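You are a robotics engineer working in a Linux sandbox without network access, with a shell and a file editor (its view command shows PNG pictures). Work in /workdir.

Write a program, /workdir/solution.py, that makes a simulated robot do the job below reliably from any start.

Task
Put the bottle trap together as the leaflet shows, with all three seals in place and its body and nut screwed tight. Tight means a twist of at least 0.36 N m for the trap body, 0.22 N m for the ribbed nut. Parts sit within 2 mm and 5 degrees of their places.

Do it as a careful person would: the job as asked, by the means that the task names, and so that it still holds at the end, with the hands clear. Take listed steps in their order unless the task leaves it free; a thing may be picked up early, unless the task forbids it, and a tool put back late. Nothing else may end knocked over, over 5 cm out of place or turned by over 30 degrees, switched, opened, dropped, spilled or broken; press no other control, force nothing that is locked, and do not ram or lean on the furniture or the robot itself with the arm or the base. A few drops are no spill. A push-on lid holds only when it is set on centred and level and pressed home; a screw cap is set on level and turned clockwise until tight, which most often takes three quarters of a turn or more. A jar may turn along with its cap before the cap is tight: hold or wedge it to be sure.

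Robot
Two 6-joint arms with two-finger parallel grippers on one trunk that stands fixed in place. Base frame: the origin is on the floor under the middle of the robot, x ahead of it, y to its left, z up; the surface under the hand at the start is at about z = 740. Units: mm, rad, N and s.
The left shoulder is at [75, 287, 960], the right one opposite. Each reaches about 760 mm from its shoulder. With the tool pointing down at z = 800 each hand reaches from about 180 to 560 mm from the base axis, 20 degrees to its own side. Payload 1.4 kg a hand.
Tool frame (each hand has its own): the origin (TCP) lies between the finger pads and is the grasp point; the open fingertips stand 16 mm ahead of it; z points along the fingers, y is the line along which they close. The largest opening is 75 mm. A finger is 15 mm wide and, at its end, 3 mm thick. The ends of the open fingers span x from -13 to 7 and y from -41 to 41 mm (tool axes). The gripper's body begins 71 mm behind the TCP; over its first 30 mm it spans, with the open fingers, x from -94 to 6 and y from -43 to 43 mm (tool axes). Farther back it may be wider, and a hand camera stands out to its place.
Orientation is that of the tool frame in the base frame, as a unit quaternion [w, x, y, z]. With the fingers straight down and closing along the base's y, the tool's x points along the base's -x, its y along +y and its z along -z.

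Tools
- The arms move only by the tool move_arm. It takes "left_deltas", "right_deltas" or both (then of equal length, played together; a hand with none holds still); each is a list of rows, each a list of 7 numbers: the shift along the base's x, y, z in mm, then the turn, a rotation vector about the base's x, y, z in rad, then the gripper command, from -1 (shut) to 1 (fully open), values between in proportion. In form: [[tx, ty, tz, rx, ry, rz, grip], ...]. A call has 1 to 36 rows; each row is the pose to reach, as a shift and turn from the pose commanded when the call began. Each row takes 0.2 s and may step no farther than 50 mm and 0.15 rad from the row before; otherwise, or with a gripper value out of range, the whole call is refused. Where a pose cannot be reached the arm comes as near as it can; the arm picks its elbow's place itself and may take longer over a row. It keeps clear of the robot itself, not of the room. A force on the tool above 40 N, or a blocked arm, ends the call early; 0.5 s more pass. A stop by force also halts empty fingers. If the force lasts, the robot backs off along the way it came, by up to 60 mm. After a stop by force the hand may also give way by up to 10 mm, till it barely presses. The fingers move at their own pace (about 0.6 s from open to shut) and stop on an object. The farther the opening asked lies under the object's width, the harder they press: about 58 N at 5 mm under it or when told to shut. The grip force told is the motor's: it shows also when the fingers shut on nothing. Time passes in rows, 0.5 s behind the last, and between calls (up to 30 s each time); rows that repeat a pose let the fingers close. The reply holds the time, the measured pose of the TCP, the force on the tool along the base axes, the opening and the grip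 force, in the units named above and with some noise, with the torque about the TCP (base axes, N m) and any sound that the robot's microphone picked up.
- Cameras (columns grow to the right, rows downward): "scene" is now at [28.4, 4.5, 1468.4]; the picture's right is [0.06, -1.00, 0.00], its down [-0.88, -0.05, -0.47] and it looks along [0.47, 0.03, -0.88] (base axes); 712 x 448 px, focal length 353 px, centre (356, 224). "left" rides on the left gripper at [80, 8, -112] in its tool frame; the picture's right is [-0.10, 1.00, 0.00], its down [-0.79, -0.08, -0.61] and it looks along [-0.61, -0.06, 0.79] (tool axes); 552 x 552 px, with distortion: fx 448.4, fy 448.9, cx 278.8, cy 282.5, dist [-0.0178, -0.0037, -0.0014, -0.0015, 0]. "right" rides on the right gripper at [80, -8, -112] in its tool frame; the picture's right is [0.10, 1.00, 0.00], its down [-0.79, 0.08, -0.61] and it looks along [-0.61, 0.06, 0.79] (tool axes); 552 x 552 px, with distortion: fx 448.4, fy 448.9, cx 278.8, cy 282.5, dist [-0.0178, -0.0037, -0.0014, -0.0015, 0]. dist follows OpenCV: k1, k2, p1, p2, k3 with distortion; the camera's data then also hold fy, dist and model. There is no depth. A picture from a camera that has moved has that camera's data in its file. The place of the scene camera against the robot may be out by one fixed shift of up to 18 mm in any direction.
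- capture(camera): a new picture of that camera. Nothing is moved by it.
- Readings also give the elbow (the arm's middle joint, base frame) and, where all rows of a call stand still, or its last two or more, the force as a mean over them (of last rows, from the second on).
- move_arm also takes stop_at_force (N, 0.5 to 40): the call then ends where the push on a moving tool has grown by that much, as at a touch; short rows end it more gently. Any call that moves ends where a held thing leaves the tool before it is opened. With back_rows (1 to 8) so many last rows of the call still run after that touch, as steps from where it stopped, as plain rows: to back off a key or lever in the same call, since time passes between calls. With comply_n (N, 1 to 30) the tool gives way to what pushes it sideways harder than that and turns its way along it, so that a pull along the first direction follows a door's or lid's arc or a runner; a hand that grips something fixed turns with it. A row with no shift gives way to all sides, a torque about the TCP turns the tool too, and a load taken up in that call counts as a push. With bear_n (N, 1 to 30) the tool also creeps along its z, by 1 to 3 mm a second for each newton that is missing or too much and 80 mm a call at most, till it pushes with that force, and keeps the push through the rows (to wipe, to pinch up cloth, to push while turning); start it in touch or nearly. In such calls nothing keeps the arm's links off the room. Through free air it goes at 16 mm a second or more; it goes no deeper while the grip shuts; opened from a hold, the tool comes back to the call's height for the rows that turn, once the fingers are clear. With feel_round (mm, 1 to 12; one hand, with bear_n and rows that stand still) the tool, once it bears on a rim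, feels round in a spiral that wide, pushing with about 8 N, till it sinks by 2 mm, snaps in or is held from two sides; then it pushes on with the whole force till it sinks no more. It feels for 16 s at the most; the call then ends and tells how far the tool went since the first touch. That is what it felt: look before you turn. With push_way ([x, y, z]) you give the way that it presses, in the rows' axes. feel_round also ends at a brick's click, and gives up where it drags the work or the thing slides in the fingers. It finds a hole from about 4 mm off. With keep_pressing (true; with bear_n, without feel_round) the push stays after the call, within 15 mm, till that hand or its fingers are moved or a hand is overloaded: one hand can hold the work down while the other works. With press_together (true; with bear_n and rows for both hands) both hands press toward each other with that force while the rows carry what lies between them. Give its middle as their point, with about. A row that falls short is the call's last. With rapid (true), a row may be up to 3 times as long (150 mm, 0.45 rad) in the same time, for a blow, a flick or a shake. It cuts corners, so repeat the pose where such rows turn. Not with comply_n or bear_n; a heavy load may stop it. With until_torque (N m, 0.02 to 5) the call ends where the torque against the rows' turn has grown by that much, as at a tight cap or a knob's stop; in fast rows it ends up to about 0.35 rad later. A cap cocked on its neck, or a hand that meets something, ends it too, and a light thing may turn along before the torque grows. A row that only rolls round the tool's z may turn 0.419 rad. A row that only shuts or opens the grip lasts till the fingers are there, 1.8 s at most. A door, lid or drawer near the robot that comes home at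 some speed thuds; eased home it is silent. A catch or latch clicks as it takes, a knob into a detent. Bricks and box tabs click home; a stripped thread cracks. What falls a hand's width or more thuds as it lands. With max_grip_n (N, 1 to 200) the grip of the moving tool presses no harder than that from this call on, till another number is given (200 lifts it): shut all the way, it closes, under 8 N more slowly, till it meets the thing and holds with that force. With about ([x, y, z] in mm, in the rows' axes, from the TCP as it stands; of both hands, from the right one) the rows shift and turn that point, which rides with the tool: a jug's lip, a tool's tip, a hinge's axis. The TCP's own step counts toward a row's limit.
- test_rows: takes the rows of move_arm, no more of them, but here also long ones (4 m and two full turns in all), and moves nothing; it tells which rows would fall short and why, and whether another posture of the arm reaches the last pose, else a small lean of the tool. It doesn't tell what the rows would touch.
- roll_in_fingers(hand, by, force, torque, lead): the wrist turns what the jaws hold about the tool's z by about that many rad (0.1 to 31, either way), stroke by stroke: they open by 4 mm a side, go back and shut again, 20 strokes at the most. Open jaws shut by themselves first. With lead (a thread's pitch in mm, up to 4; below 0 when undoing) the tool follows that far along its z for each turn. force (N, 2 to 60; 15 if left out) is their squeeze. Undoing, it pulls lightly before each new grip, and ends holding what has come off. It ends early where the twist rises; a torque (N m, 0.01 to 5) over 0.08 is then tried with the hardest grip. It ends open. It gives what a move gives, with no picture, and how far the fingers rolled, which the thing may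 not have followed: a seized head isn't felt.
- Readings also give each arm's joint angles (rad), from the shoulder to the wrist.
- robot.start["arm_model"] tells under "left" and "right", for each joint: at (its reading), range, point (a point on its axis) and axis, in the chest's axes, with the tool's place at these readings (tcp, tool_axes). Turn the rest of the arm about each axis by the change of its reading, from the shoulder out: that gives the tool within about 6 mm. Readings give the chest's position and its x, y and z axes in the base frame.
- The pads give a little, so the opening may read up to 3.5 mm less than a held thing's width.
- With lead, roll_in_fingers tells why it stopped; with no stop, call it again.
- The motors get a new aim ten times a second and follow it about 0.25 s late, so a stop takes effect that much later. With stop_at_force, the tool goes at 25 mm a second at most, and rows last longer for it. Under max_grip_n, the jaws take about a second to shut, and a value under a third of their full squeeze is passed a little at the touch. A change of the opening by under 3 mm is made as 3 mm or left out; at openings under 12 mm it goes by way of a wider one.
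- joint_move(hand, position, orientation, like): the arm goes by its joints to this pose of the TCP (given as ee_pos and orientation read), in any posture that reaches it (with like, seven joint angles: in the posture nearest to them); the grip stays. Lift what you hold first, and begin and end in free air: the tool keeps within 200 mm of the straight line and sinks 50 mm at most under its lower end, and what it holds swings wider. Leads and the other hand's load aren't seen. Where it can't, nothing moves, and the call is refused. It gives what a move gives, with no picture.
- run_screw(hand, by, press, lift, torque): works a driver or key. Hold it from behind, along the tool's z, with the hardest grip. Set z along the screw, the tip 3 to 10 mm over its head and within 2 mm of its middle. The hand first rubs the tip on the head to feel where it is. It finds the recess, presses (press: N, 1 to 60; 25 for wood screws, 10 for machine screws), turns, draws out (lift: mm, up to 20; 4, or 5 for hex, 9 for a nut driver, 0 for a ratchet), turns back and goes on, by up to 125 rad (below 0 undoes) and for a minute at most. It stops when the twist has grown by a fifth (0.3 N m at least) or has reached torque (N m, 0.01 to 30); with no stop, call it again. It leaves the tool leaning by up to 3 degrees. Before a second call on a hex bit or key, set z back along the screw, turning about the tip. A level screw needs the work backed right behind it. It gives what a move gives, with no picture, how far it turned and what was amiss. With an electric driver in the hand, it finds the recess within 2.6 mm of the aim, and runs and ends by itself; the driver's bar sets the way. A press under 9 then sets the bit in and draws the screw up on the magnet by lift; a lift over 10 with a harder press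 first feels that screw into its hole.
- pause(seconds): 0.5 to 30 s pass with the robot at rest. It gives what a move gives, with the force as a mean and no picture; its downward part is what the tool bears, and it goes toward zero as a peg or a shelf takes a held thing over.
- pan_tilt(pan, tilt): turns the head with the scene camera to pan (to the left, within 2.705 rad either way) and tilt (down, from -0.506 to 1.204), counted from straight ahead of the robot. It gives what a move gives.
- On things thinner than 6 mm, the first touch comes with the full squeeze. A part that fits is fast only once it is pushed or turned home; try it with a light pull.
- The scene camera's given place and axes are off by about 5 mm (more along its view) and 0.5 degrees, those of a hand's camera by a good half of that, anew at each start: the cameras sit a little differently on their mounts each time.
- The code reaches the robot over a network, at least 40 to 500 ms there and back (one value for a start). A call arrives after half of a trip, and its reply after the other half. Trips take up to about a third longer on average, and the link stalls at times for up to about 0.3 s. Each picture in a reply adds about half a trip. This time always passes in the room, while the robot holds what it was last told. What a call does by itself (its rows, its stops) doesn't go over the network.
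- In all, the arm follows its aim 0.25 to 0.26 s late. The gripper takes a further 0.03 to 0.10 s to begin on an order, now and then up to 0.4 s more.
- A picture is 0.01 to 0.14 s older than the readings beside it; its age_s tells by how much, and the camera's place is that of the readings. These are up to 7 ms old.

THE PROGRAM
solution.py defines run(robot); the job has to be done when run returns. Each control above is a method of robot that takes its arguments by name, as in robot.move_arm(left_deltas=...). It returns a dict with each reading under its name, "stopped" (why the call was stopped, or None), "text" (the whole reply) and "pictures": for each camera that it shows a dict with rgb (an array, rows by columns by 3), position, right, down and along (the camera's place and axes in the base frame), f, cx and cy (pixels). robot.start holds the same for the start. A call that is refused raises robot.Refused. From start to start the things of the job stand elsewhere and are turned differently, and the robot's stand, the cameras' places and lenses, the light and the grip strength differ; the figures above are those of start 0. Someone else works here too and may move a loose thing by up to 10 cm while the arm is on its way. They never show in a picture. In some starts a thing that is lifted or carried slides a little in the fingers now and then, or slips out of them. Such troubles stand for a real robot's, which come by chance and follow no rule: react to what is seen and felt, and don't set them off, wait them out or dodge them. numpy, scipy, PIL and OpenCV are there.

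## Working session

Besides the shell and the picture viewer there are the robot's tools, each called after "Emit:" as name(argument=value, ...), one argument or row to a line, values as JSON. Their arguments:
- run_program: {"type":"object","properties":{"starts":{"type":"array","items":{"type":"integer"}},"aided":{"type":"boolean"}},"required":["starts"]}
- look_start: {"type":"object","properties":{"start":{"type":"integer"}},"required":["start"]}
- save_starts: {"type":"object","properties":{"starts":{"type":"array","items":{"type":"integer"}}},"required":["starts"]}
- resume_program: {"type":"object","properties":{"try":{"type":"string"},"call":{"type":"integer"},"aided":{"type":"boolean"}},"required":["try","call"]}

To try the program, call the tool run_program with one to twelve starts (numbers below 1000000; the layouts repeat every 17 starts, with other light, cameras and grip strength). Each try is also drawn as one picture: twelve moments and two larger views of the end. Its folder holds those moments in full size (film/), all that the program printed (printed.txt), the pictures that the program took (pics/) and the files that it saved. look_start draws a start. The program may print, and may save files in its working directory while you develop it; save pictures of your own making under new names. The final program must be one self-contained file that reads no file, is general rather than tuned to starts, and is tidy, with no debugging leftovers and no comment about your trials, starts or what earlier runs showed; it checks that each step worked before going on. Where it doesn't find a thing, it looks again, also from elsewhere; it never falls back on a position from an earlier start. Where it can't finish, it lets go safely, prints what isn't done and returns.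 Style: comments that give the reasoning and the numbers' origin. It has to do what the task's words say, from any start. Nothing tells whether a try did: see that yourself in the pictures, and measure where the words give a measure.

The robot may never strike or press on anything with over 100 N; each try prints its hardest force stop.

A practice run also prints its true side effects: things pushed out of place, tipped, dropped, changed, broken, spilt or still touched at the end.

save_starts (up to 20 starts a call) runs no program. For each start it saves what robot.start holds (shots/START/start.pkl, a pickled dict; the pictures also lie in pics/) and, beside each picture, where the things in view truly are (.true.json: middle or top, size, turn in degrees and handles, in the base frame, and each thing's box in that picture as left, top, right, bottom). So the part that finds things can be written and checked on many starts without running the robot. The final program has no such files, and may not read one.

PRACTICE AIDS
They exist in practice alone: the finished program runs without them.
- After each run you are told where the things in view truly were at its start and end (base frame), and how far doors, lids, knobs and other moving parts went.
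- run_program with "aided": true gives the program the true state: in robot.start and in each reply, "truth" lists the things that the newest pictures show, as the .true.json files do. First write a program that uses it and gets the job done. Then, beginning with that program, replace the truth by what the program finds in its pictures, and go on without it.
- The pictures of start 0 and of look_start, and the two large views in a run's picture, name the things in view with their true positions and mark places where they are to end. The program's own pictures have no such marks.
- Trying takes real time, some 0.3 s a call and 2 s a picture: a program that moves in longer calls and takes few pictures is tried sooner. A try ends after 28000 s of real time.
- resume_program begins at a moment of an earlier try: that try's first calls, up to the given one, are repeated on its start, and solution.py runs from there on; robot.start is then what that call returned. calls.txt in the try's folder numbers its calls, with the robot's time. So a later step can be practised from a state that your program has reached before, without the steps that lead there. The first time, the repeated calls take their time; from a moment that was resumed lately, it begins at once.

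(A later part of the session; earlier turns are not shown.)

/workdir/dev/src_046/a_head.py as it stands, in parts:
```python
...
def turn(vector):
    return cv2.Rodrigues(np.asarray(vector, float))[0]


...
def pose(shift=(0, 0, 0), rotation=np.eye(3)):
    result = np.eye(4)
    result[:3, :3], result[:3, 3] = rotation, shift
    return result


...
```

```bash
cd /workdir && cat >> src/a_head.py <<'EOF'
def yaws(count):
    return [turn(Z * 2 * np.pi * k / count) for k in range(count)]


ROLLS = np.array([pose(rotation=R) for R in yaws(24)])  # round a part's own axis, 15 degrees apart


EOF
cat src/b_shapes.py src/c_vision.py
```

```text
# ---------------------------------------------------------------------------------------------------------------
# Shapes. Each lists its edges as rows of (point, tangent, outward direction); an edge that is only a crease has
# no outward direction.

class Lathe:
    """A solid of revolution about z, from its closed (radius, height) outline, counter-clockwise. The corners
    listed in dull show no edge in a picture."""

    def __init__(self, outline, frame=np.eye(4), dull=()):
        self.frame, self.dull = frame, dull
        self.start = np.array(outline, float)
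        self.run = np.roll(self.start, -1, axis=0) - self.start
        self.normal = unit(self.run[:, ::-1] * [1, -1])

    def distance(self, points):
        """From points to the surface."""
        points = moved(inv(self.frame), points)
        away = np.stack([np.hypot(points[..., 0], points[..., 1]), points[..., 2]], axis=-1)[..., None, :] - self.start
        share = np.clip(np.sum(away * self.run, axis=-1) / np.sum(self.run ** 2, axis=-1), 0, 1)
        return np.sqrt(np.sum((away - share[..., None] * self.run) ** 2, axis=-1).min(axis=-1))

    def skin(self):
        """Points on the outer rims, which stand for the solid when it is carried."""
        rims = self.start[(self.normal[:, 0] > 0.5) | (np.roll(self.normal, 1, axis=0)[:, 0] > 0.5)]
        rims = rims[np.unique(np.round(rims[:, 1] / 12), return_index=True)[1]]
        rims = np.vstack([rims, rims.mean(axis=0), [rims[:, 0].min(), self.start[:, 1].min()]])
        a = np.arange(10) * np.pi / 5
        return moved(self.frame, np.vstack([np.c_[r * np.cos(a), r * np.sin(a), z + 0 * a] for r, z in rims]))

    def edges(self, eye, step):
        eye = moved(inv(self.frame), eye)
        away, bearing = np.hypot(eye[0], eye[1]), np.arctan2(eye[1], eye[0])
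        rows = [np.zeros((0, 9))]
        for k, ((r, z), normal, run) in enumerate(zip(self.start, self.normal, self.run)):
            before = self.normal[k - 1]
            if r > 0 and k not in self.dull:
                a = bearing + np.linspace(0, 2 * np.pi, int(2 * np.pi * r / step) + 4, endpoint=False)
                c, s = np.cos(a), np.sin(a)
                seen = [n[0] * (away * np.cos(a - bearing) - r) + n[1] * (eye[2] - z) > 0 for n in (before, normal)]
                rim = seen[0] != seen[1]
                crease = seen[0] & seen[1] & (before @ normal < 0.85)
                out = unit(before + normal)
                rows.append(np.c_[r * c, r * s, z + 0 * a, -s, c, 0 * a,
                                  np.c_[out[0] * c, out[0] * s, out[1] + 0 * a] * rim[:, None]][rim | crease])
            # The two lines where the cone of this segment turns away from the eye.
            limb = (normal[0] * r + normal[1] * (z - eye[2])) / (normal[0] * away + 1e-9)
            count = int(np.hypot(*run) / step + 0.5)
            if abs(limb) < 1 and normal[0] > 0.1 and count:
                along = [r, z] + (np.arange(count)[:, None] + 0.5) / count * run
                for a in bearing + np.array([1, -1]) * np.arccos(limb):
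                    spin = np.array([[np.cos(a), np.sin(a), 0], [0, 0, 1]])
                    rows.append(np.c_[along @ spin, np.tile(np.r_[unit(run) @ spin, normal @ spin], (count, 1))])
        rows = np.vstack(rows).reshape(-1, 3, 3) @ self.frame[:3, :3].T
        rows[:, 0] += self.frame[:3, 3]
        return rows

    def cuts(self, starts, ends):
        """Which of the segments from starts to ends pass through the surface."""
        P = moved(inv(self.frame), starts)
        D = moved(inv(self.frame), ends) - P
        (r0, z0), (dr, dz) = self.start.T, self.run.T
        # On a cone dz * radius = u + v t, which squared is a quadratic in t.
        u, v = dz * r0 + dr * (P[:, 2:] - z0), dr * D[:, 2:]
        flat = [np.sum(a[:, :2] * b[:, :2], axis=1, keepdims=True) for a, b in ((D, D), (P, D), (P, P))]
        a, b, c = dz ** 2 * flat[0] - v * v, dz ** 2 * flat[1] - u * v, dz ** 2 * flat[2] - u * u
        root = np.sqrt(np.maximum(b * b - a * c, 0))
        hit = np.zeros(len(P), bool)
        for sign in (1, -1):
            t = (-b + sign * root) / np.where(np.abs(a) > 1e-9, a, 1e-9)
            r = np.sqrt(np.maximum((flat[0] * t + 2 * flat[1]) * t + flat[2], 0)) - r0
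            z = P[:, 2:] + t * D[:, 2:] - z0
            share = (r * dr + z * dz) / (dr * dr + dz * dz)
            on_cone = np.abs(r * self.normal[:, 0] + z * self.normal[:, 1]) < 0.01
            hit |= (on_cone & (t > 0) & (t < 1) & (share >= 0) & (share <= 1)).any(axis=1)
        return hit


def line_edges(corners, outward, step):
    """Edge rows along a polyline."""
    rows = []
    for a, b in zip(corners[:-1], corners[1:]):
        a, b = np.array(a, float), np.array(b, float)
        count = max(1, int(np.linalg.norm(b - a) / step))
        rows += [[a + (b - a) * (k + 0.5) / count, unit(b - a), outward] for k in range(count)]
    return np.array(rows, float)


class Part:
    """A rigid thing made of lathes. Its origin lies on its axis at half height; z points up when it is fitted."""

    def __init__(self, paint, *lathes):
        self.paint, self.lathes = paint, lathes
        self.radius, self.half = lathes[0].start.max(axis=0)
        self.reach = max(np.linalg.norm(lathe.start, axis=1).max() for lathe in lathes)
        self.skin = np.vstack([lathe.skin() for lathe in lathes])

    def distance(self, points):
        return np.min([lathe.distance(points) for lathe in self.lathes], axis=0)

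    def cuts(self, starts, ends):
        return np.any([lathe.cuts(starts, ends) for lathe in self.lathes], axis=0)

    def edges(self, eye, step):
        """The edges that the eye sees, and the paint to look for at each."""
        rows = np.vstack([lathe.edges(eye, step) for lathe in self.lathes])
        sight = unit(eye - rows[:, 0])
        clear = rows[:, 0] + 0.3 * rows[:, 2] + 0.5 * sight
        seen = ~self.cuts(clear, eye[None])
        if self.paint != "plain":  # colour changes only where something else lies behind the edge
            seen &= rows[:, 2].any(axis=1) & ~self.cuts(clear, clear - 150 * sight)
        return rows[seen], np.full(seen.sum(), self.paint)


def joined(shapes, poses):
    """One Part of several, in the axes of the first."""
    return Part(shapes[0].paint, *(Lathe(lathe.start, inv(poses[0]) @ T @ lathe.frame, lathe.dull)
                                   for shape, T in zip(shapes, poses) for lathe in shape.lathes))


class Board:
    """The parts board with its rails and pegs; origin in the middle of its top, x along its length."""
    HALF = np.array([280.2, 135.2])
    CORNER = 15.0
    # Rails: middle x, middle y, half length; each is 4.6 mm wide and 9 mm high.
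    RAILS = [(-130.0, -50.0, 34.0), (-100.0, -50.0, 34.0), (95.5, -50.0, 23.5), (114.5, -50.0, 23.5),
             (185.0, -50.0, 24.0), (205.0, -50.0, 24.0)]
    PEGS = [(-110.2, 64.2), (204.7, 49.7)]
    PEG = [(0, 0), (11.6, 0), (11.6, 13.7), (0, 13.7)]

    def __init__(self):
        self.pegs = [Lathe(self.PEG, pose([x, y, 0])) for x, y in self.PEGS]

    def fittings_distance(self, points):
        rails = [box_distance(points, (x - 2.3, y - half, 0), (x + 2.3, y + half, 9)) for x, y, half in self.RAILS]
        return np.min(rails + [peg.distance(points) for peg in self.pegs], axis=0)

    def distance(self, points):
        return np.minimum(box_distance(points, np.r_[-self.HALF, -20], np.r_[self.HALF, 0]),
                          self.fittings_distance(points))

    def edges(self, eye, step):
        sides = []
        for out, along in ((X, Y), (-X, Y), (Y, X), (-Y, X)):
            middle = out * np.r_[self.HALF, 0]
            end = along * (np.r_[self.HALF, 0] - self.CORNER)
            # The edges are rounded: the wood ends near the foot of a side that faces the eye, else near its top.
            middle = middle - (7.6 if (eye - middle) @ out > 0 else 1.5) * Z
            sides.append(line_edges([middle - end, middle + end], out, 4.0))
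        fittings = [peg.edges(eye, 2.5) for peg in self.pegs]
        fittings = [rows[rows[:, 2].any(axis=1) & (rows[:, 0, 2] > 5)] for rows in fittings]
        for x, y, half in self.RAILS:
            for side in (1, -1):
                flank = x + 2.3 * side
                fittings.append(line_edges([(flank, y - half, 8.8), (flank, y + half, 8.8)], side * X, 4.0))
                fittings.append(line_edges([(x - 1, y + half * side, 8.8), (x + 1, y + half * side, 8.8)], side * Y, 1.0))
        sides, fittings = np.vstack(sides), np.vstack(fittings)
        return np.vstack([sides, fittings]), np.array(["wood"] * len(sides) + ["light"] * len(fittings))


class Leaflet:
    """The A3 sheet, leaning back on its stand; origin on the table under the middle of its foot."""
    WIDTH, LENGTH = 420.0, 297.0
    UP = np.array([0, np.sin(28 * DEG), np.cos(28 * DEG)])

    def distance(self, points):
        sheet = np.stack([points[..., 0], points @ np.cross(self.UP, X), points @ self.UP], axis=-1)
        return box_distance(sheet, (-self.WIDTH / 2, 0, -50), (self.WIDTH / 2, 100, self.LENGTH))

    def edges(self, eye, step):
        a, b = (side * self.WIDTH / 2 * X + 2 * Z for side in (-1, 1))
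        up = self.LENGTH * self.UP
        rows = np.vstack([line_edges(ends, out, 8.0) for ends, out in
                          (([a, b], -self.UP), ([a + up, b + up], self.UP), ([a, a + up], -X), ([b, b + up], X))])
        return rows, np.full(len(rows), "light")


class Fingers:
    """The outline of both fingers as the hand's own camera sees it, in tool axes."""
    # (x, distance outward from the pad, z), triangulated from pictures at several openings.
    PAD_SIDE = [(6, 0.1, 14.2), (-5.5, 0.1, 13.9), (-15.7, 0.2, 2.2), (-26.5, 0.8, -9.5), (-36.2, 1.4, -21.7)]
    BACK_SIDE = [(6.5, 2.7, 14.2), (6.7, 4.1, 7.2), (6.8, 5.4, -0.8), (7.1, 7.4, -11.8), (7.3, 12, -24.8),
                 (7.6, 17.2, -38.8)]

    def __init__(self, opening):
        self.opening = opening

    def place(self, points, side):
        return (np.array(points, float) + Y * self.opening / 2) * [1, side, 1]

    def edges(self, eye, step):
        rows = []
        for side in (1, -1):
            rows.append(line_edges(self.place(self.PAD_SIDE, side), -side * Y, 1.5))
            rows.append(line_edges(self.place(self.BACK_SIDE, side), side * Y, 1.5))
            rows.append(line_edges(self.place([(6.5, 0.8, 14.7), (6.5, 2.0, 14.7)], side), Z, 0.3))
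        rows = np.vstack(rows)
        return rows, np.full(len(rows), "black")

    def corners(self):
        """Sets of points whose hulls cover each finger, in two pieces, and the carriage behind them."""
        tip = self.PAD_SIDE[:4] + self.BACK_SIDE[:4] + [(7, 0, -12), (-27, 6, -11), (-6, 2.7, 14.5)]
        root = [(x, y, z) for z, back, thick in ((-10, -28, 7.4), (-36, -48, 17), (-50, -93, 28), (-66, -93, 28))
                for x in (back, 7.5) for y in (1, thick)]
        carriage = [(x, y, z) for x in (-94, -2) for y in (-60, 60) for z in (-61, -95)]
        return [self.place(piece, side) for piece in (tip, root) for side in (1, -1)] + [np.array(carriage, float)]


def ring_outline(radius, half_width, half_height):
    a = np.linspace(0, 2 * np.pi, 16, endpoint=False)
    return np.c_[radius + half_width * np.cos(a), half_height * np.sin(a)]


# Outlines measured in close-up pictures of the parts.
PARTS = {
    "cup": Part("plain", Lathe([(0, -27), (25.9, -27), (27.7, -23.5), (28.4, 10.9), (30, 10.9), (30, 15.4),
                                (26.65, 15.4), (26.65, 26.5), (23.65, 26.5), (23.65, -24), (0, -24)])),
    "seal": Part("black", Lathe(ring_outline(28.35, 1.7, 1.7))),
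    "body": Part("plain",
                 Lathe([(27.4, -41), (30, -41), (30, -32), (28.6, -28), (27.45, 21.2), (22.2, 29), (22.2, 41),
                        (19.5, 41), (19.5, 24.7), (16.15, 24.7), (16.15, 22.2), (24.8, 20), (24.8, -34), (27.4, -34)],
                       dull=[9]),
                 Lathe([(17.1, 22), (17.1, 39.2), (20.15, 39.2), (20.15, 55.6), (14.5, 55.6), (14.5, 22)],
                       pose([0, 0, -3], turn(Y * np.pi / 2)), dull=[0, 5])),
    "tube": Part("plain", Lathe([(13.15, -48.45), (15.85, -48.45), (15.85, 37.4), (18.7, 37.4), (18.7, 48.45),
                                 (16.9, 48.45), (16.9, 39.8), (13.15, 39.8)])),
    "cone": Part("red", Lathe([(16.5, -3.8), (18.5, -3.8), (22, 0.8), (22, 3.7), (16.5, 3.7)])),
    "nut": Part("plain", Lathe([(23.8, -9.1), (26.3, -9.1), (26.2, 9.3), (16.9, 9.3), (16.9, 7.2), (23.8, 7.2)])),
    "pipe": Part("plain", Lathe([(13.3, -41.35), (15.9, -41.35), (15.9, 31.3), (24, 31.3), (24, 41.35), (21.7, 41.35),
                                 (21.7, 35.35), (13.3, 35.35)])),
    "washer": Part("blue", Lathe(ring_outline(17.1, 3.3, 2.25))),
}
BOARD, LEAFLET = Board(), Leaflet()
# ---------------------------------------------------------------------------------------------------------------
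# Fitting a shape's edges to a picture.

class Picture:
    """A picture without lens distortion, with the layers in which each paint stands out."""
    BINS = 8  # edge directions per half turn

    def __init__(self, data):
        self.f, self.centre = data["f"], np.array([data["cx"], data["cy"]]) - 0.5
        rgb = data["rgb"].astype(np.float32)
        if "dist" in data:
            given = np.array([[self.f, 0, self.centre[0]], [0, data["fy"], self.centre[1]], [0, 0, 1]])
            ideal = np.array([[self.f, 0, self.centre[0]], [0, self.f, self.centre[1]], [0, 0, 1]])
            maps = cv2.initUndistortRectifyMap(given, np.array(data["dist"]), None, ideal, rgb.shape[1::-1],
                                               cv2.CV_32FC1)
            rgb = cv2.remap(rgb, *maps, cv2.INTER_CUBIC, borderMode=cv2.BORDER_REPLICATE)
        self.rgb = np.maximum(cv2.GaussianBlur(rgb, (0, 0), 0.7), 0)
        self.size = np.array(rgb.shape[1::-1])
        self.free = np.zeros(rgb.shape[:2], np.uint8)
        self.free[6:-6, 6:-6] = 1
        self.slopes, self.maps, self.small = {}, {}, None

    def coarse(self):
        """A copy at half size, in which edges are found from farther off."""
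        if self.small is None:
            self.small = copy.copy(self)
            self.small.f, self.small.centre, self.small.size = self.f / 2, self.centre / 2 - 0.25, self.size // 2
            self.small.rgb = cv2.resize(self.rgb, tuple(self.small.size), interpolation=cv2.INTER_AREA)
            self.small.free, self.small.slopes, self.small.maps = self.free[::2, ::2], {}, {}
        return self.small

    def project(self, points):
        return self.f * points[..., :2] / np.maximum(points[..., 2:], 1.0) + self.centre

    def cover(self, points, margin):
        """Leave out what the hull of these points (camera axes) hides, and a margin in pixels round it."""
        points = points[points[:, 2] > 5]
        if len(points) > 2:
            hull = cv2.convexHull(np.clip(self.project(points), -9000, 9000).round().astype(np.int32))
            cv2.fillConvexPoly(self.free, hull, 0)
            cv2.polylines(self.free, [hull], True, 0, 2 * margin)

    def shows(self, pixels):
        u, v = np.moveaxis(np.clip(pixels.round(), 0, self.size - 1).astype(int), -1, 0)
        return self.free[v, u] > 0

    def slope(self, paint):
        """The gradient that points into a thing of this paint, relative to the brightness there, and the size
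        at which it counts half: three times the picture's grain, and no less than a step of about 4 %."""
        if paint not in self.slopes:
            r, g, b = np.moveaxis(self.rgb, -1, 0)
            grey = (r + 2 * g + b) / 4
            level = cv2.GaussianBlur(grey, (0, 0), 2.0) + 25
            layers = {"plain": [grey, r - b], "black": [-r], "light": [g], "red": [r - 1.5 * g], "blue": [b - r],
                      "wood": [np.log((r + 8) / (b + 8)) * 100]}[paint]
            slopes = [np.dstack([cv2.Sobel(layer, cv2.CV_32F, 1 - k, k) / 8 for k in (0, 1)]) for layer in layers]
            slope = slopes[0]
            if len(slopes) > 1:  # add a change of colour to one of brightness, whichever way they point
                slope = slope + slopes[1] * np.sign(np.sum(slope * slopes[1], axis=2, keepdims=True)) * 0.7
            slope = slope / (100 if paint == "wood" else level[..., None])
            least = {"plain": 0.012, "black": 0.04, "light": 0.025, "red": 0.04, "blue": 0.04, "wood": 0.05}[paint]
            self.slopes[paint] = slope, max(least, 3 * float(np.median(np.abs(slope[::5, ::5]))))
        return self.slopes[paint]

    def edge_map(self, paint):
        """Per direction, how clearly (in %) an edge runs within about 2 pixels, less what is usual round there."""
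        if paint not in self.maps:
            slope, half = self.slope(paint)
            size = np.hypot(slope[..., 0], slope[..., 1])
            clear = size ** 2 / (size ** 2 + (1.5 * half) ** 2)
            layers = []
            for a in np.arange(self.BINS if paint == "plain" else 2 * self.BINS) * np.pi / self.BINS:
                facing = (slope @ np.float32([np.cos(a), np.sin(a)])) / (size + 1e-6)
                facing = np.abs(facing) if paint == "plain" else facing
                layer = clear * np.clip((facing - 0.88) / 0.09, 0, 1)
                layer = cv2.GaussianBlur(cv2.dilate(cv2.blur(layer, (2, 2)), np.ones((3, 3))), (0, 0), 1.2)
                layers.append(np.int8(100 * (layer - 0.6 * cv2.blur(layer, (21, 21))) * self.free))
            self.maps[paint] = np.array(layers)
        return self.maps[paint]

    def support(self, pixels, inward, paints):
        """The edge map's value for each edge point; pixels may have further axes in front."""
        u, v = (np.clip(pixels[..., k] + 0.5, 0, self.size[k] - 1).astype(np.int32) for k in (0, 1))
        bins = np.round(np.arctan2(inward[:, 1], inward[:, 0]) * self.BINS / np.pi).astype(int)
        result = np.zeros(u.shape, np.float32)
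        for paint in set(paints):
            mine, layers = paints == paint, self.edge_map(paint)
            result[..., mine] = layers[bins[mine] % len(layers), v[..., mine], u[..., mine]]
        return result / 100

    def peaks(self, pixels, inward, paints, reach):
        """Offsets along each normal at which an edge of the same direction crosses it, and how clear they are."""
        offsets = np.arange(-reach - 1, reach + 2, 1.0)
        along = inward[:, ::-1] * [1, -1]
        clear = np.zeros((len(pixels), len(offsets)))
        for paint in set(paints):
            mine = paints == paint
            slope, half = self.slope(paint)
            across = sideways = 0
            for shift in (-1.5, 0, 1.5):
                at = ((pixels + shift * along)[mine, None] + offsets[:, None] * inward[mine, None]).astype(np.float32)
                found = cv2.remap(slope, at[..., 0], at[..., 1], cv2.INTER_LINEAR)
                normal = np.sum(found * inward[mine, None], axis=2)
                across = across + (np.abs(normal) if paint == "plain" else normal) / 3
                sideways = sideways + np.abs(np.sum(found * along[mine, None], axis=2)) / 3
            clear[mine] = np.where(across > 1.5 * sideways, across, 0) / half
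        before, here, after = clear[:, :-2], clear[:, 1:-1], clear[:, 2:]
        fine = 0.5 * (before - after) / np.minimum(before - 2 * here + after, -1e-6)
        weight = np.where((here > before) & (here >= after), here ** 2 / (here ** 2 + 1), 0)
        best = np.argsort(-weight, axis=1)[:, :4]
        return (np.take_along_axis(offsets[1:-1] + np.clip(fine, -0.5, 0.5), best, axis=1),
                np.take_along_axis(weight, best, axis=1))


@functools.lru_cache(maxsize=600)
def edges_from(shape, direction, distance, focal_length):
    """Edges hardly change with the eye's place, so they are worked out once for each rounded one."""
    return shape.edges(unit(np.array(direction, float)) * distance, max(1.0, 4 * distance / focal_length))


class Outline:
    """A shape's visible edges in a picture at pose T (camera axes), and how they move when T is nudged."""

    def __init__(self, picture, shape, T, blockers=(), rough=False):
        eye = inv(T)[:3, 3]
        distance = 400.0 if rough else 1.08 ** round(np.log(np.linalg.norm(eye)) / np.log(1.08))
        rows, paints = edges_from(shape, tuple(np.round(unit(eye) * (5 if rough else 30))), distance, round(picture.f))
        self.whole = len(rows)
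        points = moved(T, rows[:, 0])
        keep = points[:, 2] > 30
        if not rough:
            keep &= picture.shows(picture.project(points))
        for other, place in blockers:
            nearest = np.linalg.norm(np.cross(unit(points), place[:3, 3]), axis=1)
            test = keep & (nearest < other.reach)
            if test.any():
                keep[test] = ~other.cuts(moved(inv(place), points[test] - 0.7 * unit(points[test])), inv(place)[None, :3, 3])
        self.rows, self.paints, points = rows[keep], paints[keep], points[keep]
        self.pixels = picture.project(points)
        lens = np.zeros((len(points), 2, 3))
        lens[:, 0, 0] = lens[:, 1, 1] = 1
        lens[:, :, 2] = -points[:, :2] / points[:, 2:]
        lens = (lens * picture.f / points[:, 2:, None]) @ T[:3, :3]
        self.flow = np.concatenate([lens, np.cross(self.rows[:, :1], lens)], axis=2)
        tangent, outward = (np.einsum("nij,nj->ni", lens, self.rows[:, k]) for k in (1, 2))
        self.inward = unit(tangent[:, ::-1] * [1, -1])
        self.inward[np.sum(self.inward * outward, axis=1) > 0] *= -1
        self.rate = np.einsum("ni,nij->nj", self.inward, self.flow)
        self.lengthwise = np.abs(self.rows[:, 1, 2]) > 0.5


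def balanced(values, lengthwise):
    """The mean over a part's edge points, marked down if only its sides or only its rims fit, as straight lines do."""
    mean = values.mean(axis=-1)
    if min(lengthwise.mean(), 1 - lengthwise.mean()) < 0.1:
        return mean
    return 0.5 * mean + 0.5 * np.minimum(values[..., lengthwise].mean(axis=-1), values[..., ~lengthwise].mean(axis=-1))


class Fit:
    """A shape's pose in camera axes, fitted to the picture from a start, under a Gaussian prior."""
    PIXEL_NOISE = 0.8  # of one edge point; twice what is seen, because neighbours err alike

    def __init__(self, picture, shape, start, prior, spread, blockers=(), rounds=(6, 4, 3)):
        self.pose, self.quality, self.likeness, self.count, self.share = start, 0.0, 0.0, 0, 0.0
        self.info, self.pull, self.surprise = np.zeros((6, 6)), np.zeros(6), 0.0
        self.points, self.borne_out = np.zeros((0, 3)), np.zeros(0)  # the shape's edge points, and how well each fits
        prior_info = np.linalg.inv(spread)
        for reach in rounds:
            outline = Outline(picture, shape, self.pose, blockers)
            self.count, self.share = len(outline.pixels), len(outline.pixels) / max(outline.whole, 1)
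            if self.count < 12:
                self.quality = self.likeness = 0.0
                return
            offsets, clear = picture.peaks(outline.pixels, outline.inward, outline.paints, reach)
            home, d = gap(self.pose, prior), np.zeros(6)
            # Soft assignment of edges, with a tolerance that shrinks; 0.15 stands for "no edge here".
            for tolerance in np.geomspace(reach / 2, 0.8, 8):
                belief = clear * np.exp(-0.5 * ((offsets - (outline.rate @ d)[:, None]) / tolerance) ** 2)
                total = belief.sum(axis=1)
                target, weight = np.sum(belief * offsets, axis=1) / (total + 1e-9), total / (total + 0.15)
                weighted = outline.rate.T * weight / max(self.PIXEL_NOISE, tolerance) ** 2
                self.info = weighted @ outline.rate
                d = np.linalg.solve(self.info + prior_info, weighted @ target + prior_info @ home)
            self.pull = weighted @ (target - outline.rate @ d)
            self.pose = self.pose @ nudge(d)
            self.points, self.borne_out = outline.rows[:, 0], belief.max(axis=1)
            self.quality = float(self.borne_out.mean())
        # Bare wood inside the outline speaks against it: there red is over twice blue, on the plastic it is not.
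        inside = np.clip(outline.pixels + 3 * outline.inward, 0, picture.size - 1).astype(int)
        red, _, blue = picture.rgb[inside[:, 1], inside[:, 0]].T
        wood = np.mean((red > 2 * blue + 8) & (outline.paints == "plain"))
        self.likeness = float(balanced(self.borne_out, outline.lengthwise) * min(1, 1.25 - wood))
        home = gap(self.pose, prior)
        self.surprise = float(home @ prior_info @ home)


def match(picture, shape, prior, spread, blockers=()):
    """The best Fit within a prior. Where that leaves the edges several pixels of play, poses drawn from it are
    first tried against the edge maps, and the best ones bred, so that the fit starts at the right edges."""
    outline = Outline(picture, shape, prior, blockers)
    starts = [prior]
    if len(outline.pixels) >= 12:
        few = slice(None, None, len(outline.pixels) // 150 + 1)
        flow, root = outline.flow[few], np.linalg.cholesky(spread)
        play = np.sqrt(np.mean(np.sum((flow @ root) ** 2, axis=(1, 2))))
        if play > 1.5:
            random = np.random.default_rng(0)
            draws = 1.3 * random.standard_normal((int(np.clip(12 * play ** 2, 400, 8000)), 6))
            for scatter in (6, 3, 1.5, 0):
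                pixels = outline.pixels[few] + np.moveaxis(flow @ root @ draws.T, 2, 0)
                score = picture.support(pixels, outline.inward[few], outline.paints[few]).mean(axis=1)
                draws = draws[np.argsort(0.004 * np.sum(draws ** 2, axis=1) - score)[:40]]
                if scatter:
                    children = np.repeat(draws, 20, axis=0)
                    draws = np.vstack([draws, children + min(0.7, scatter / play) * random.standard_normal(children.shape)])
            chosen = [np.zeros(6)]
            for draw in draws:
                apart = [np.sqrt(np.mean((outline.rate @ root @ (draw - other)) ** 2)) for other in chosen]
                if min(apart) > 2 and len(chosen) < 4:
                    chosen.append(draw)
            starts = [prior @ nudge(root @ draw) for draw in chosen]
    fits = [Fit(picture, shape, start, prior, spread, blockers) for start in starts]
    most = max(fit.count for fit in fits) + 1
    return max(fits, key=lambda fit: fit.quality * np.sqrt(fit.count / most) - 0.003 * fit.surprise)
```

```bash
cd /workdir && cat src/d_arm.py src/e_world.py
```

```text
# ---------------------------------------------------------------------------------------------------------------
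# The arms' kinematics.

DOWN = np.diag([-1.0, 1.0, -1.0])  # fingers straight down, closing along the base's y
JOINTS = [0, 1, 3, 4, 5, 6]        # the readings list seven joints; the third does not exist


class Kinematics:
    """A turret, three parallel pitch joints, and two wrist joints whose axes meet in a hub."""
    SQUARE = np.array([0, 0, 1, 1, 1, 0]) * np.pi / 2  # here all axes lie along the base's and the tool is DOWN

    def __init__(self, model, chest):
        self.range = np.array(model["range"])[JOINTS]
        self.at, self.points = np.array(model["at"])[JOINTS], np.array(model["point"])[JOINTS] + chest
        self.axes, self.tool = unit(np.array(model["axis"])[JOINTS]), pose(np.add(model["tcp"], chest))
        tool, points, axes = self.forward(self.SQUARE)
        # Keep the model in its square posture, without the rounding errors that would spoil the inverse.
        self.at, self.points, self.axes, self.tool = self.SQUARE, points, axes.round(), pose(tool[:3, 3], DOWN)
        self.points[:, 1] = self.tool[1, 3] = points[:, 1].mean()
        self.points[5, 2] = points[4, 2]
        self.signs = self.axes.sum(axis=1)

    def forward(self, q):
        """Tool poses, joint points and joint axes for joint angles (..., 6)."""
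        change = (np.asarray(q) - self.at)[..., None, None]
        cross = np.cross(np.eye(3), self.axes[:, None])
        turns = np.eye(3) + np.sin(change) * cross + (1 - np.cos(change)) * (cross @ cross)
        links = np.zeros(turns.shape[:-2] + (4, 4))
        links[..., :3, :3], links[..., 3, 3] = turns, 1
        links[..., :3, 3] = self.points - (turns @ self.points[..., None])[..., 0]
        for k in range(1, 6):
            links[..., k, :, :] = links[..., k - 1, :, :] @ links[..., k, :, :]
        points = (links[..., :3, :3] @ self.points[..., None])[..., 0] + links[..., :3, 3]
        return links[..., 5, :, :] @ self.tool, points, (links[..., :3, :3] @ self.axes[..., None])[..., 0]

    def inverse(self, T):
        """Joint angles (elbow up) for tool poses (..., 4, 4); out of reach, the elbow is beyond its range."""
        turret, shoulder, elbow, wrist, _, hub = self.points
        R = T[..., :3, :3] @ DOWN
        out = T[..., :3, 3] + R @ (hub - self.tool[:3, 3]) - turret
        yaw = np.arctan2(out[..., 1], out[..., 0])
        c, s = np.cos(yaw)[..., None], np.sin(yaw)[..., None]
        ahead, aside = c * R[..., 0, :] + s * R[..., 1, :], c * R[..., 1, :] - s * R[..., 0, :]
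        pitch = np.arctan2(ahead[..., 2], R[..., 2, 2])
        lean, roll = -np.arcsin(np.clip(aside[..., 2], -1, 1)), np.arctan2(aside[..., 0], aside[..., 1])
        # In the arm's plane a vector is the complex number z + ix, and a pitch turns it by that angle.
        upper, fore, neck, start = (v[2] + 1j * v[0] for v in (elbow - shoulder, wrist - elbow, wrist - hub,
                                                               shoulder - turret))
        span = out[..., 2] + 1j * np.hypot(out[..., 0], out[..., 1]) + neck * np.exp(1j * pitch) - start
        bend = np.arccos(np.clip((abs(span) ** 2 - abs(upper) ** 2 - abs(fore) ** 2) / (2 * abs(upper * fore)), -1, 1))
        second = bend - np.angle(fore / upper)
        first = np.angle(span / (upper + fore * np.exp(1j * second)))
        q = self.SQUARE + self.signs * np.stack([yaw, first, second, pitch - first - second, lean, roll], axis=-1)
        q[..., 2] = np.where(bend > 0, q[..., 2], -1)
        return q

    def leeway(self, q, caution=1.0):
        """How far the joints are from their ends, a stretched elbow and an aligned wrist; negative beyond them."""
        low, high = self.range.T + caution * np.array([[0, 0, 0.45, 0, 0.35, 0], [0, 0, 0, 0, -0.35, 0]])
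        return np.minimum(q - low, high - q).min(axis=-1)

    def jacobian(self, q):
        """The tool's shift and turn (base axes) per turn of each joint."""
        tool, points, axes = self.forward(q)
        return np.concatenate([np.cross(axes, tool[..., None, :3, 3] - points), axes], axis=-1).swapaxes(-1, -2)

    def weight(self, q):
        """Roughly the torque (N m) of the arm's weight on each joint: 15 N at the elbow, 10 at wrist and hand."""
        tool, points, axes = self.forward(q)
        masses = [(points[..., 2, :], [0, 15, 0, 0, 0, 0]), (points[..., 3, :], [0, 10, 10, 0, 0, 0]),
                  (points[..., 5, :] + 60 * tool[..., :3, 2], [0, 10, 10, 10, 10, 0])]
        return sum(np.sum(np.cross(at[..., None, :] - points, -Z) * axes, axis=-1) * load for at, load in masses) / 1000


def gripper_balls(opening):
    """Balls (x, y, z, radius) in tool axes that fill the fingers, the gripper's body and the camera."""
    rows = [(14.5, 1.5, (-5.5, 0, 5.5)), (7, 2.2, (-11, -3, 5)), (-3, 3, (-20, -8, 4)), (-13, 4, (-27, -12, 3)),
            (-25, 6, (-34, -16, 1)), (-38, 9, (-42, -22, -2)), (-54, 14, (-35, -7)), (-58, 10, (-84, -60))]
    fingers = [(x, side * (opening / 2 + r), z, r) for side in (1, -1) for z, r, xs in rows for x in xs]
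    body = [(x, y, -82, 22) for x in (-72, -44, -16) for y in (-28, 0, 28)] + [(-44, 0, z, 33) for z in (-110, -140)]
    camera = [(x, 0, -125, 14) for x in (5, 30, 55)] + [(86, 0, -120, 27)]
    return np.array(fingers + body + camera, float)


# ---------------------------------------------------------------------------------------------------------------
# Where everything truly is. The arms' readings are off by degrees, so one Kalman filter learns the errors of the
# joints and of the cameras' mounts together with the places of the things, from every picture that is taken.

class Filter:
    SIZE = 160

    def __init__(self):
        self.cov, self.used, self.members = np.zeros((self.SIZE, self.SIZE)), 0, []

    def enrol(self, member, spread):
        slot = slice(self.used, self.used + len(spread))
        self.used, self.cov[slot, slot] = slot.stop, spread
        self.members.append(member)
        return slot

    def relative(self, frame, reference):
        """The frame's pose in the reference's axes, and its nudge per error of the state."""
        T = inv(reference.pose()) @ frame.pose()
        return T, frame.rate() - adjoint(inv(T)) @ reference.rate()

    def expect(self, frame, reference):
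        T, rate = self.relative(frame, reference)
        return T, rate @ self.cov @ rate.T

    def observe(self, frame, reference, seen, info, pull=0, floor=0):
        """Take in that the frame is at pose seen in the reference's axes, with this information matrix."""
        T, rate = self.relative(frame, reference)
        shared = self.cov @ rate.T
        gain = shared @ np.linalg.inv(np.eye(6) + info @ (rate @ shared + floor))
        change = gain @ (info @ gap(T, seen) + pull)
        self.cov -= gain @ info @ shared.T
        self.cov = (self.cov + self.cov.T) / 2
        for member in self.members:
            member.correct(change[member.slot])


class Ground:
    """The base frame."""

    def pose(self):
        return np.eye(4)

    def rate(self):
        return np.zeros((6, Filter.SIZE))


GROUND = Ground()


class Frame:
    """A pose in a parent's axes, whose error is part of the filter's state."""

    def __init__(self, world, parent, local, spread):
        self.world, self.parent, self.local = world, parent, local
        self.slot = world.enrol(self, spread)

    def pose(self):
        return self.parent.pose() @ self.local

    def rate(self):
        rate = adjoint(inv(self.local)) @ self.parent.rate()
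        rate[:, self.slot] += np.eye(6)
        return rate

    def correct(self, change):
        self.local = self.local @ nudge(change)

    def doubt(self, spread):
        self.world.cov[self.slot, self.slot] += spread

    def reset(self, parent, local, spread):
        """Forget what was known."""
        self.parent, self.local = parent, local
        self.world.cov[self.slot] = self.world.cov[:, self.slot] = 0
        self.doubt(spread)

    def hang(self, parent, spread):
        """From now on it moves with another parent; it may have shifted by spread in the change."""
        change = np.eye(Filter.SIZE)
        self.local, change[self.slot] = self.world.relative(self, parent)
        self.parent, self.world.cov = parent, change @ self.world.cov @ change.T
        self.doubt(spread)


class Thing(Frame):
    def __init__(self, world, name, shape):
        super().__init__(world, GROUND, np.eye(4), np.zeros((6, 6)))
        self.name, self.shape = name, shape
        self.figure = shape                  # what to look for when it is lost
        self.found = self.standing = False   # standing: it has been set upright on the board and left there
        self.misses, self.lost_at = 0, None  # pictures in a row that should have shown it; where it was last

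    def root(self):
        """The thing that this one is built on."""
        return self.parent.root() if isinstance(self.parent, Thing) else self

    @property
    def known(self):
        return self.root().found


class Hand:
    """An arm as the frame of its tool: true joint angle = reading + offset + drift + play + sag."""
    # Sizes in degrees, from fits to pictures of the board: fixed offsets, errors that change slowly with the
    # posture, backlash, and sag per N m.
    OFFSET, DRIFT, PLAY = (1.0, 1.0, 1.0, 2.0, 2.5, 3.5), (0.1, 0.1, 0.1, 0.2, 0.2, 0.2), (0.05, 0.04, 0.05, 0.1, 0.1, 0.1)
    SAG = (0, 0.1, 0.15, 0.7, 0.7, 0)
    STIFFNESS = np.array([80.0, 80, 80, 10, 10, 10])  # of the motors' control, N m per rad, measured by pressing
    FRICTION = np.array([0.03, 0.28, 0.15, 0.1, 0.08, 0.1]) * DEG  # how far a joint trails its aim, from step tests

    def __init__(self, world, name, start):
        self.world, self.name, self.side = world, name, 1 if name == "left" else -1
        self.kin = Kinematics(start["arm_model"][name], np.array(start["chest position"]))
        self.shoulder = pose(self.kin.points[1])
        self.base = Frame(world, GROUND, self.shoulder, spread_of(6, 1.0))
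        self.errors = np.zeros(24)
        self.sigmas = np.r_[self.OFFSET, self.DRIFT, self.PLAY, self.SAG] * DEG
        self.slot = world.enrol(self, np.diag(self.sigmas ** 2))
        self.q = self.angles(start)
        self.aim, self.grip = self.q, 1.0  # as last commanded
        self.load, self.width = None, 0.0  # the part in its fingers, and their opening when they took it
        self.way = np.zeros(6)             # which way each joint last turned
        self.read(start)
        # The camera's given place is off by about 2.5 mm and 0.3 degrees, as the task says.
        self.eye = Frame(world, self, inv(self.kin.forward(self.q)[0]) @ camera_pose(start["pictures"][name]),
                         spread_of(2.7, 0.25))

    def angles(self, reply):
        """The joint angles behind the tool's pose, which is read more finely than they are."""
        w, x, y, z = reply[self.name + "_orientation"]
        return self.kin.inverse(pose(reply[self.name + "_ee_pos"], Rotation.from_quat([x, y, z, w]).as_matrix()))

    def read(self, reply):
        q = self.angles(reply)
        # A move lets part of the drift and the play be forgotten, over some 0.5 rad and 1 degree.
        way = np.maximum(np.abs(q - self.q) - 0.1 * DEG, 0)
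        keep = np.ones(Filter.SIZE)
        keep[self.slot][6:18] = np.exp(-np.r_[np.full(6, np.linalg.norm(way) / 0.5), way / DEG])
        self.world.cov *= np.outer(keep, keep)
        self.world.cov[self.slot, self.slot] += np.diag(self.sigmas ** 2 * (1 - keep[self.slot] ** 2))
        self.errors *= keep[self.slot]
        self.q, self.opening = q, reply[self.name + "_grip_width"]
        self.force = np.array(reply.get(self.name + "_mean force", reply[self.name + "_ft_force"]))
        self.moment = np.array(reply[self.name + "_moment"])
        self.tool = None

    def holds(self):
        return self.opening > self.width / 2

    def correct(self, change):
        self.errors, self.tool = self.errors + change, None

    def bias(self, q):
        return self.errors[:18].reshape(3, 6).sum(axis=0) + self.errors[18:] * self.kin.weight(q)

    def pose(self):
        if self.tool is None:
            self.tool = self.poses(self.q)
        return self.tool

    def poses(self, q):
        """The tool's true poses at these readings."""
        return self.base.pose() @ inv(self.shoulder) @ self.kin.forward(q + self.bias(q))[0]

    def solve(self, T):
        """The readings at which the tool truly has these poses."""
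        q = self.kin.inverse(self.shoulder @ inv(self.base.pose()) @ T)
        return q - self.bias(q)

    def rate(self):
        q = self.q + self.bias(self.q)
        rate = adjoint(inv(self.pose()) @ self.base.pose()) @ self.base.rate()
        joints = np.kron(np.eye(2), self.kin.forward(q)[0][:3, :3].T) @ self.kin.jacobian(q)
        rate[:, self.slot] += np.hstack([joints] * 3 + [joints * self.kin.weight(q)])
        return rate

    def balls(self, q, opening, cargo=np.zeros((0, 3))):
        """Centres (..., n, 3) and radii of balls that fill the gripper, the links and what the hand carries."""
        tool, points, _ = self.kin.forward(q + self.bias(q))
        own = np.vstack([np.c_[cargo, np.zeros(len(cargo))], gripper_balls(opening)])
        elbow, wrist, motor, hub = (points[..., k, None, :] for k in (2, 3, 4, 5))
        share = np.linspace(0, 1, 6)[:, None]
        centres = [own[:, :3] @ tool[..., :3, :3].swapaxes(-1, -2) + tool[..., None, :3, 3], hub, motor,
                   wrist + share * (elbow - wrist)]
        radii = np.r_[own[:, 3], 38, 42, 48, 45, 45, 48, 55, 60]
        return moved(self.base.pose() @ inv(self.shoulder), np.concatenate(centres, axis=-2)), radii

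    def hulls(self):
        """Sets of points whose hulls cover the arm as it stands."""
        centres, radii = self.balls(self.q, self.opening)
        centres, radii = np.vstack([centres, self.shoulder[:3, 3]]), np.r_[radii, 50]
        cube = unit(np.array(np.meshgrid(*[(-1, 0, 1)] * 3), float).reshape(3, -1).T)
        chains = [(-15, -14, -9), (-13, -11), (-10,), (-9, -8, -7), (-7, -2), (-2, -1)]
        return ([moved(self.pose(), points) for points in Fingers(self.opening).corners()],
                [np.vstack([centres[k] + radii[k] * cube for k in chain]) for chain in chains])


def camera_pose(data):
    return pose(data["position"], Rotation.from_matrix(np.c_[data["right"], data["down"], data["along"]]).as_matrix())
```

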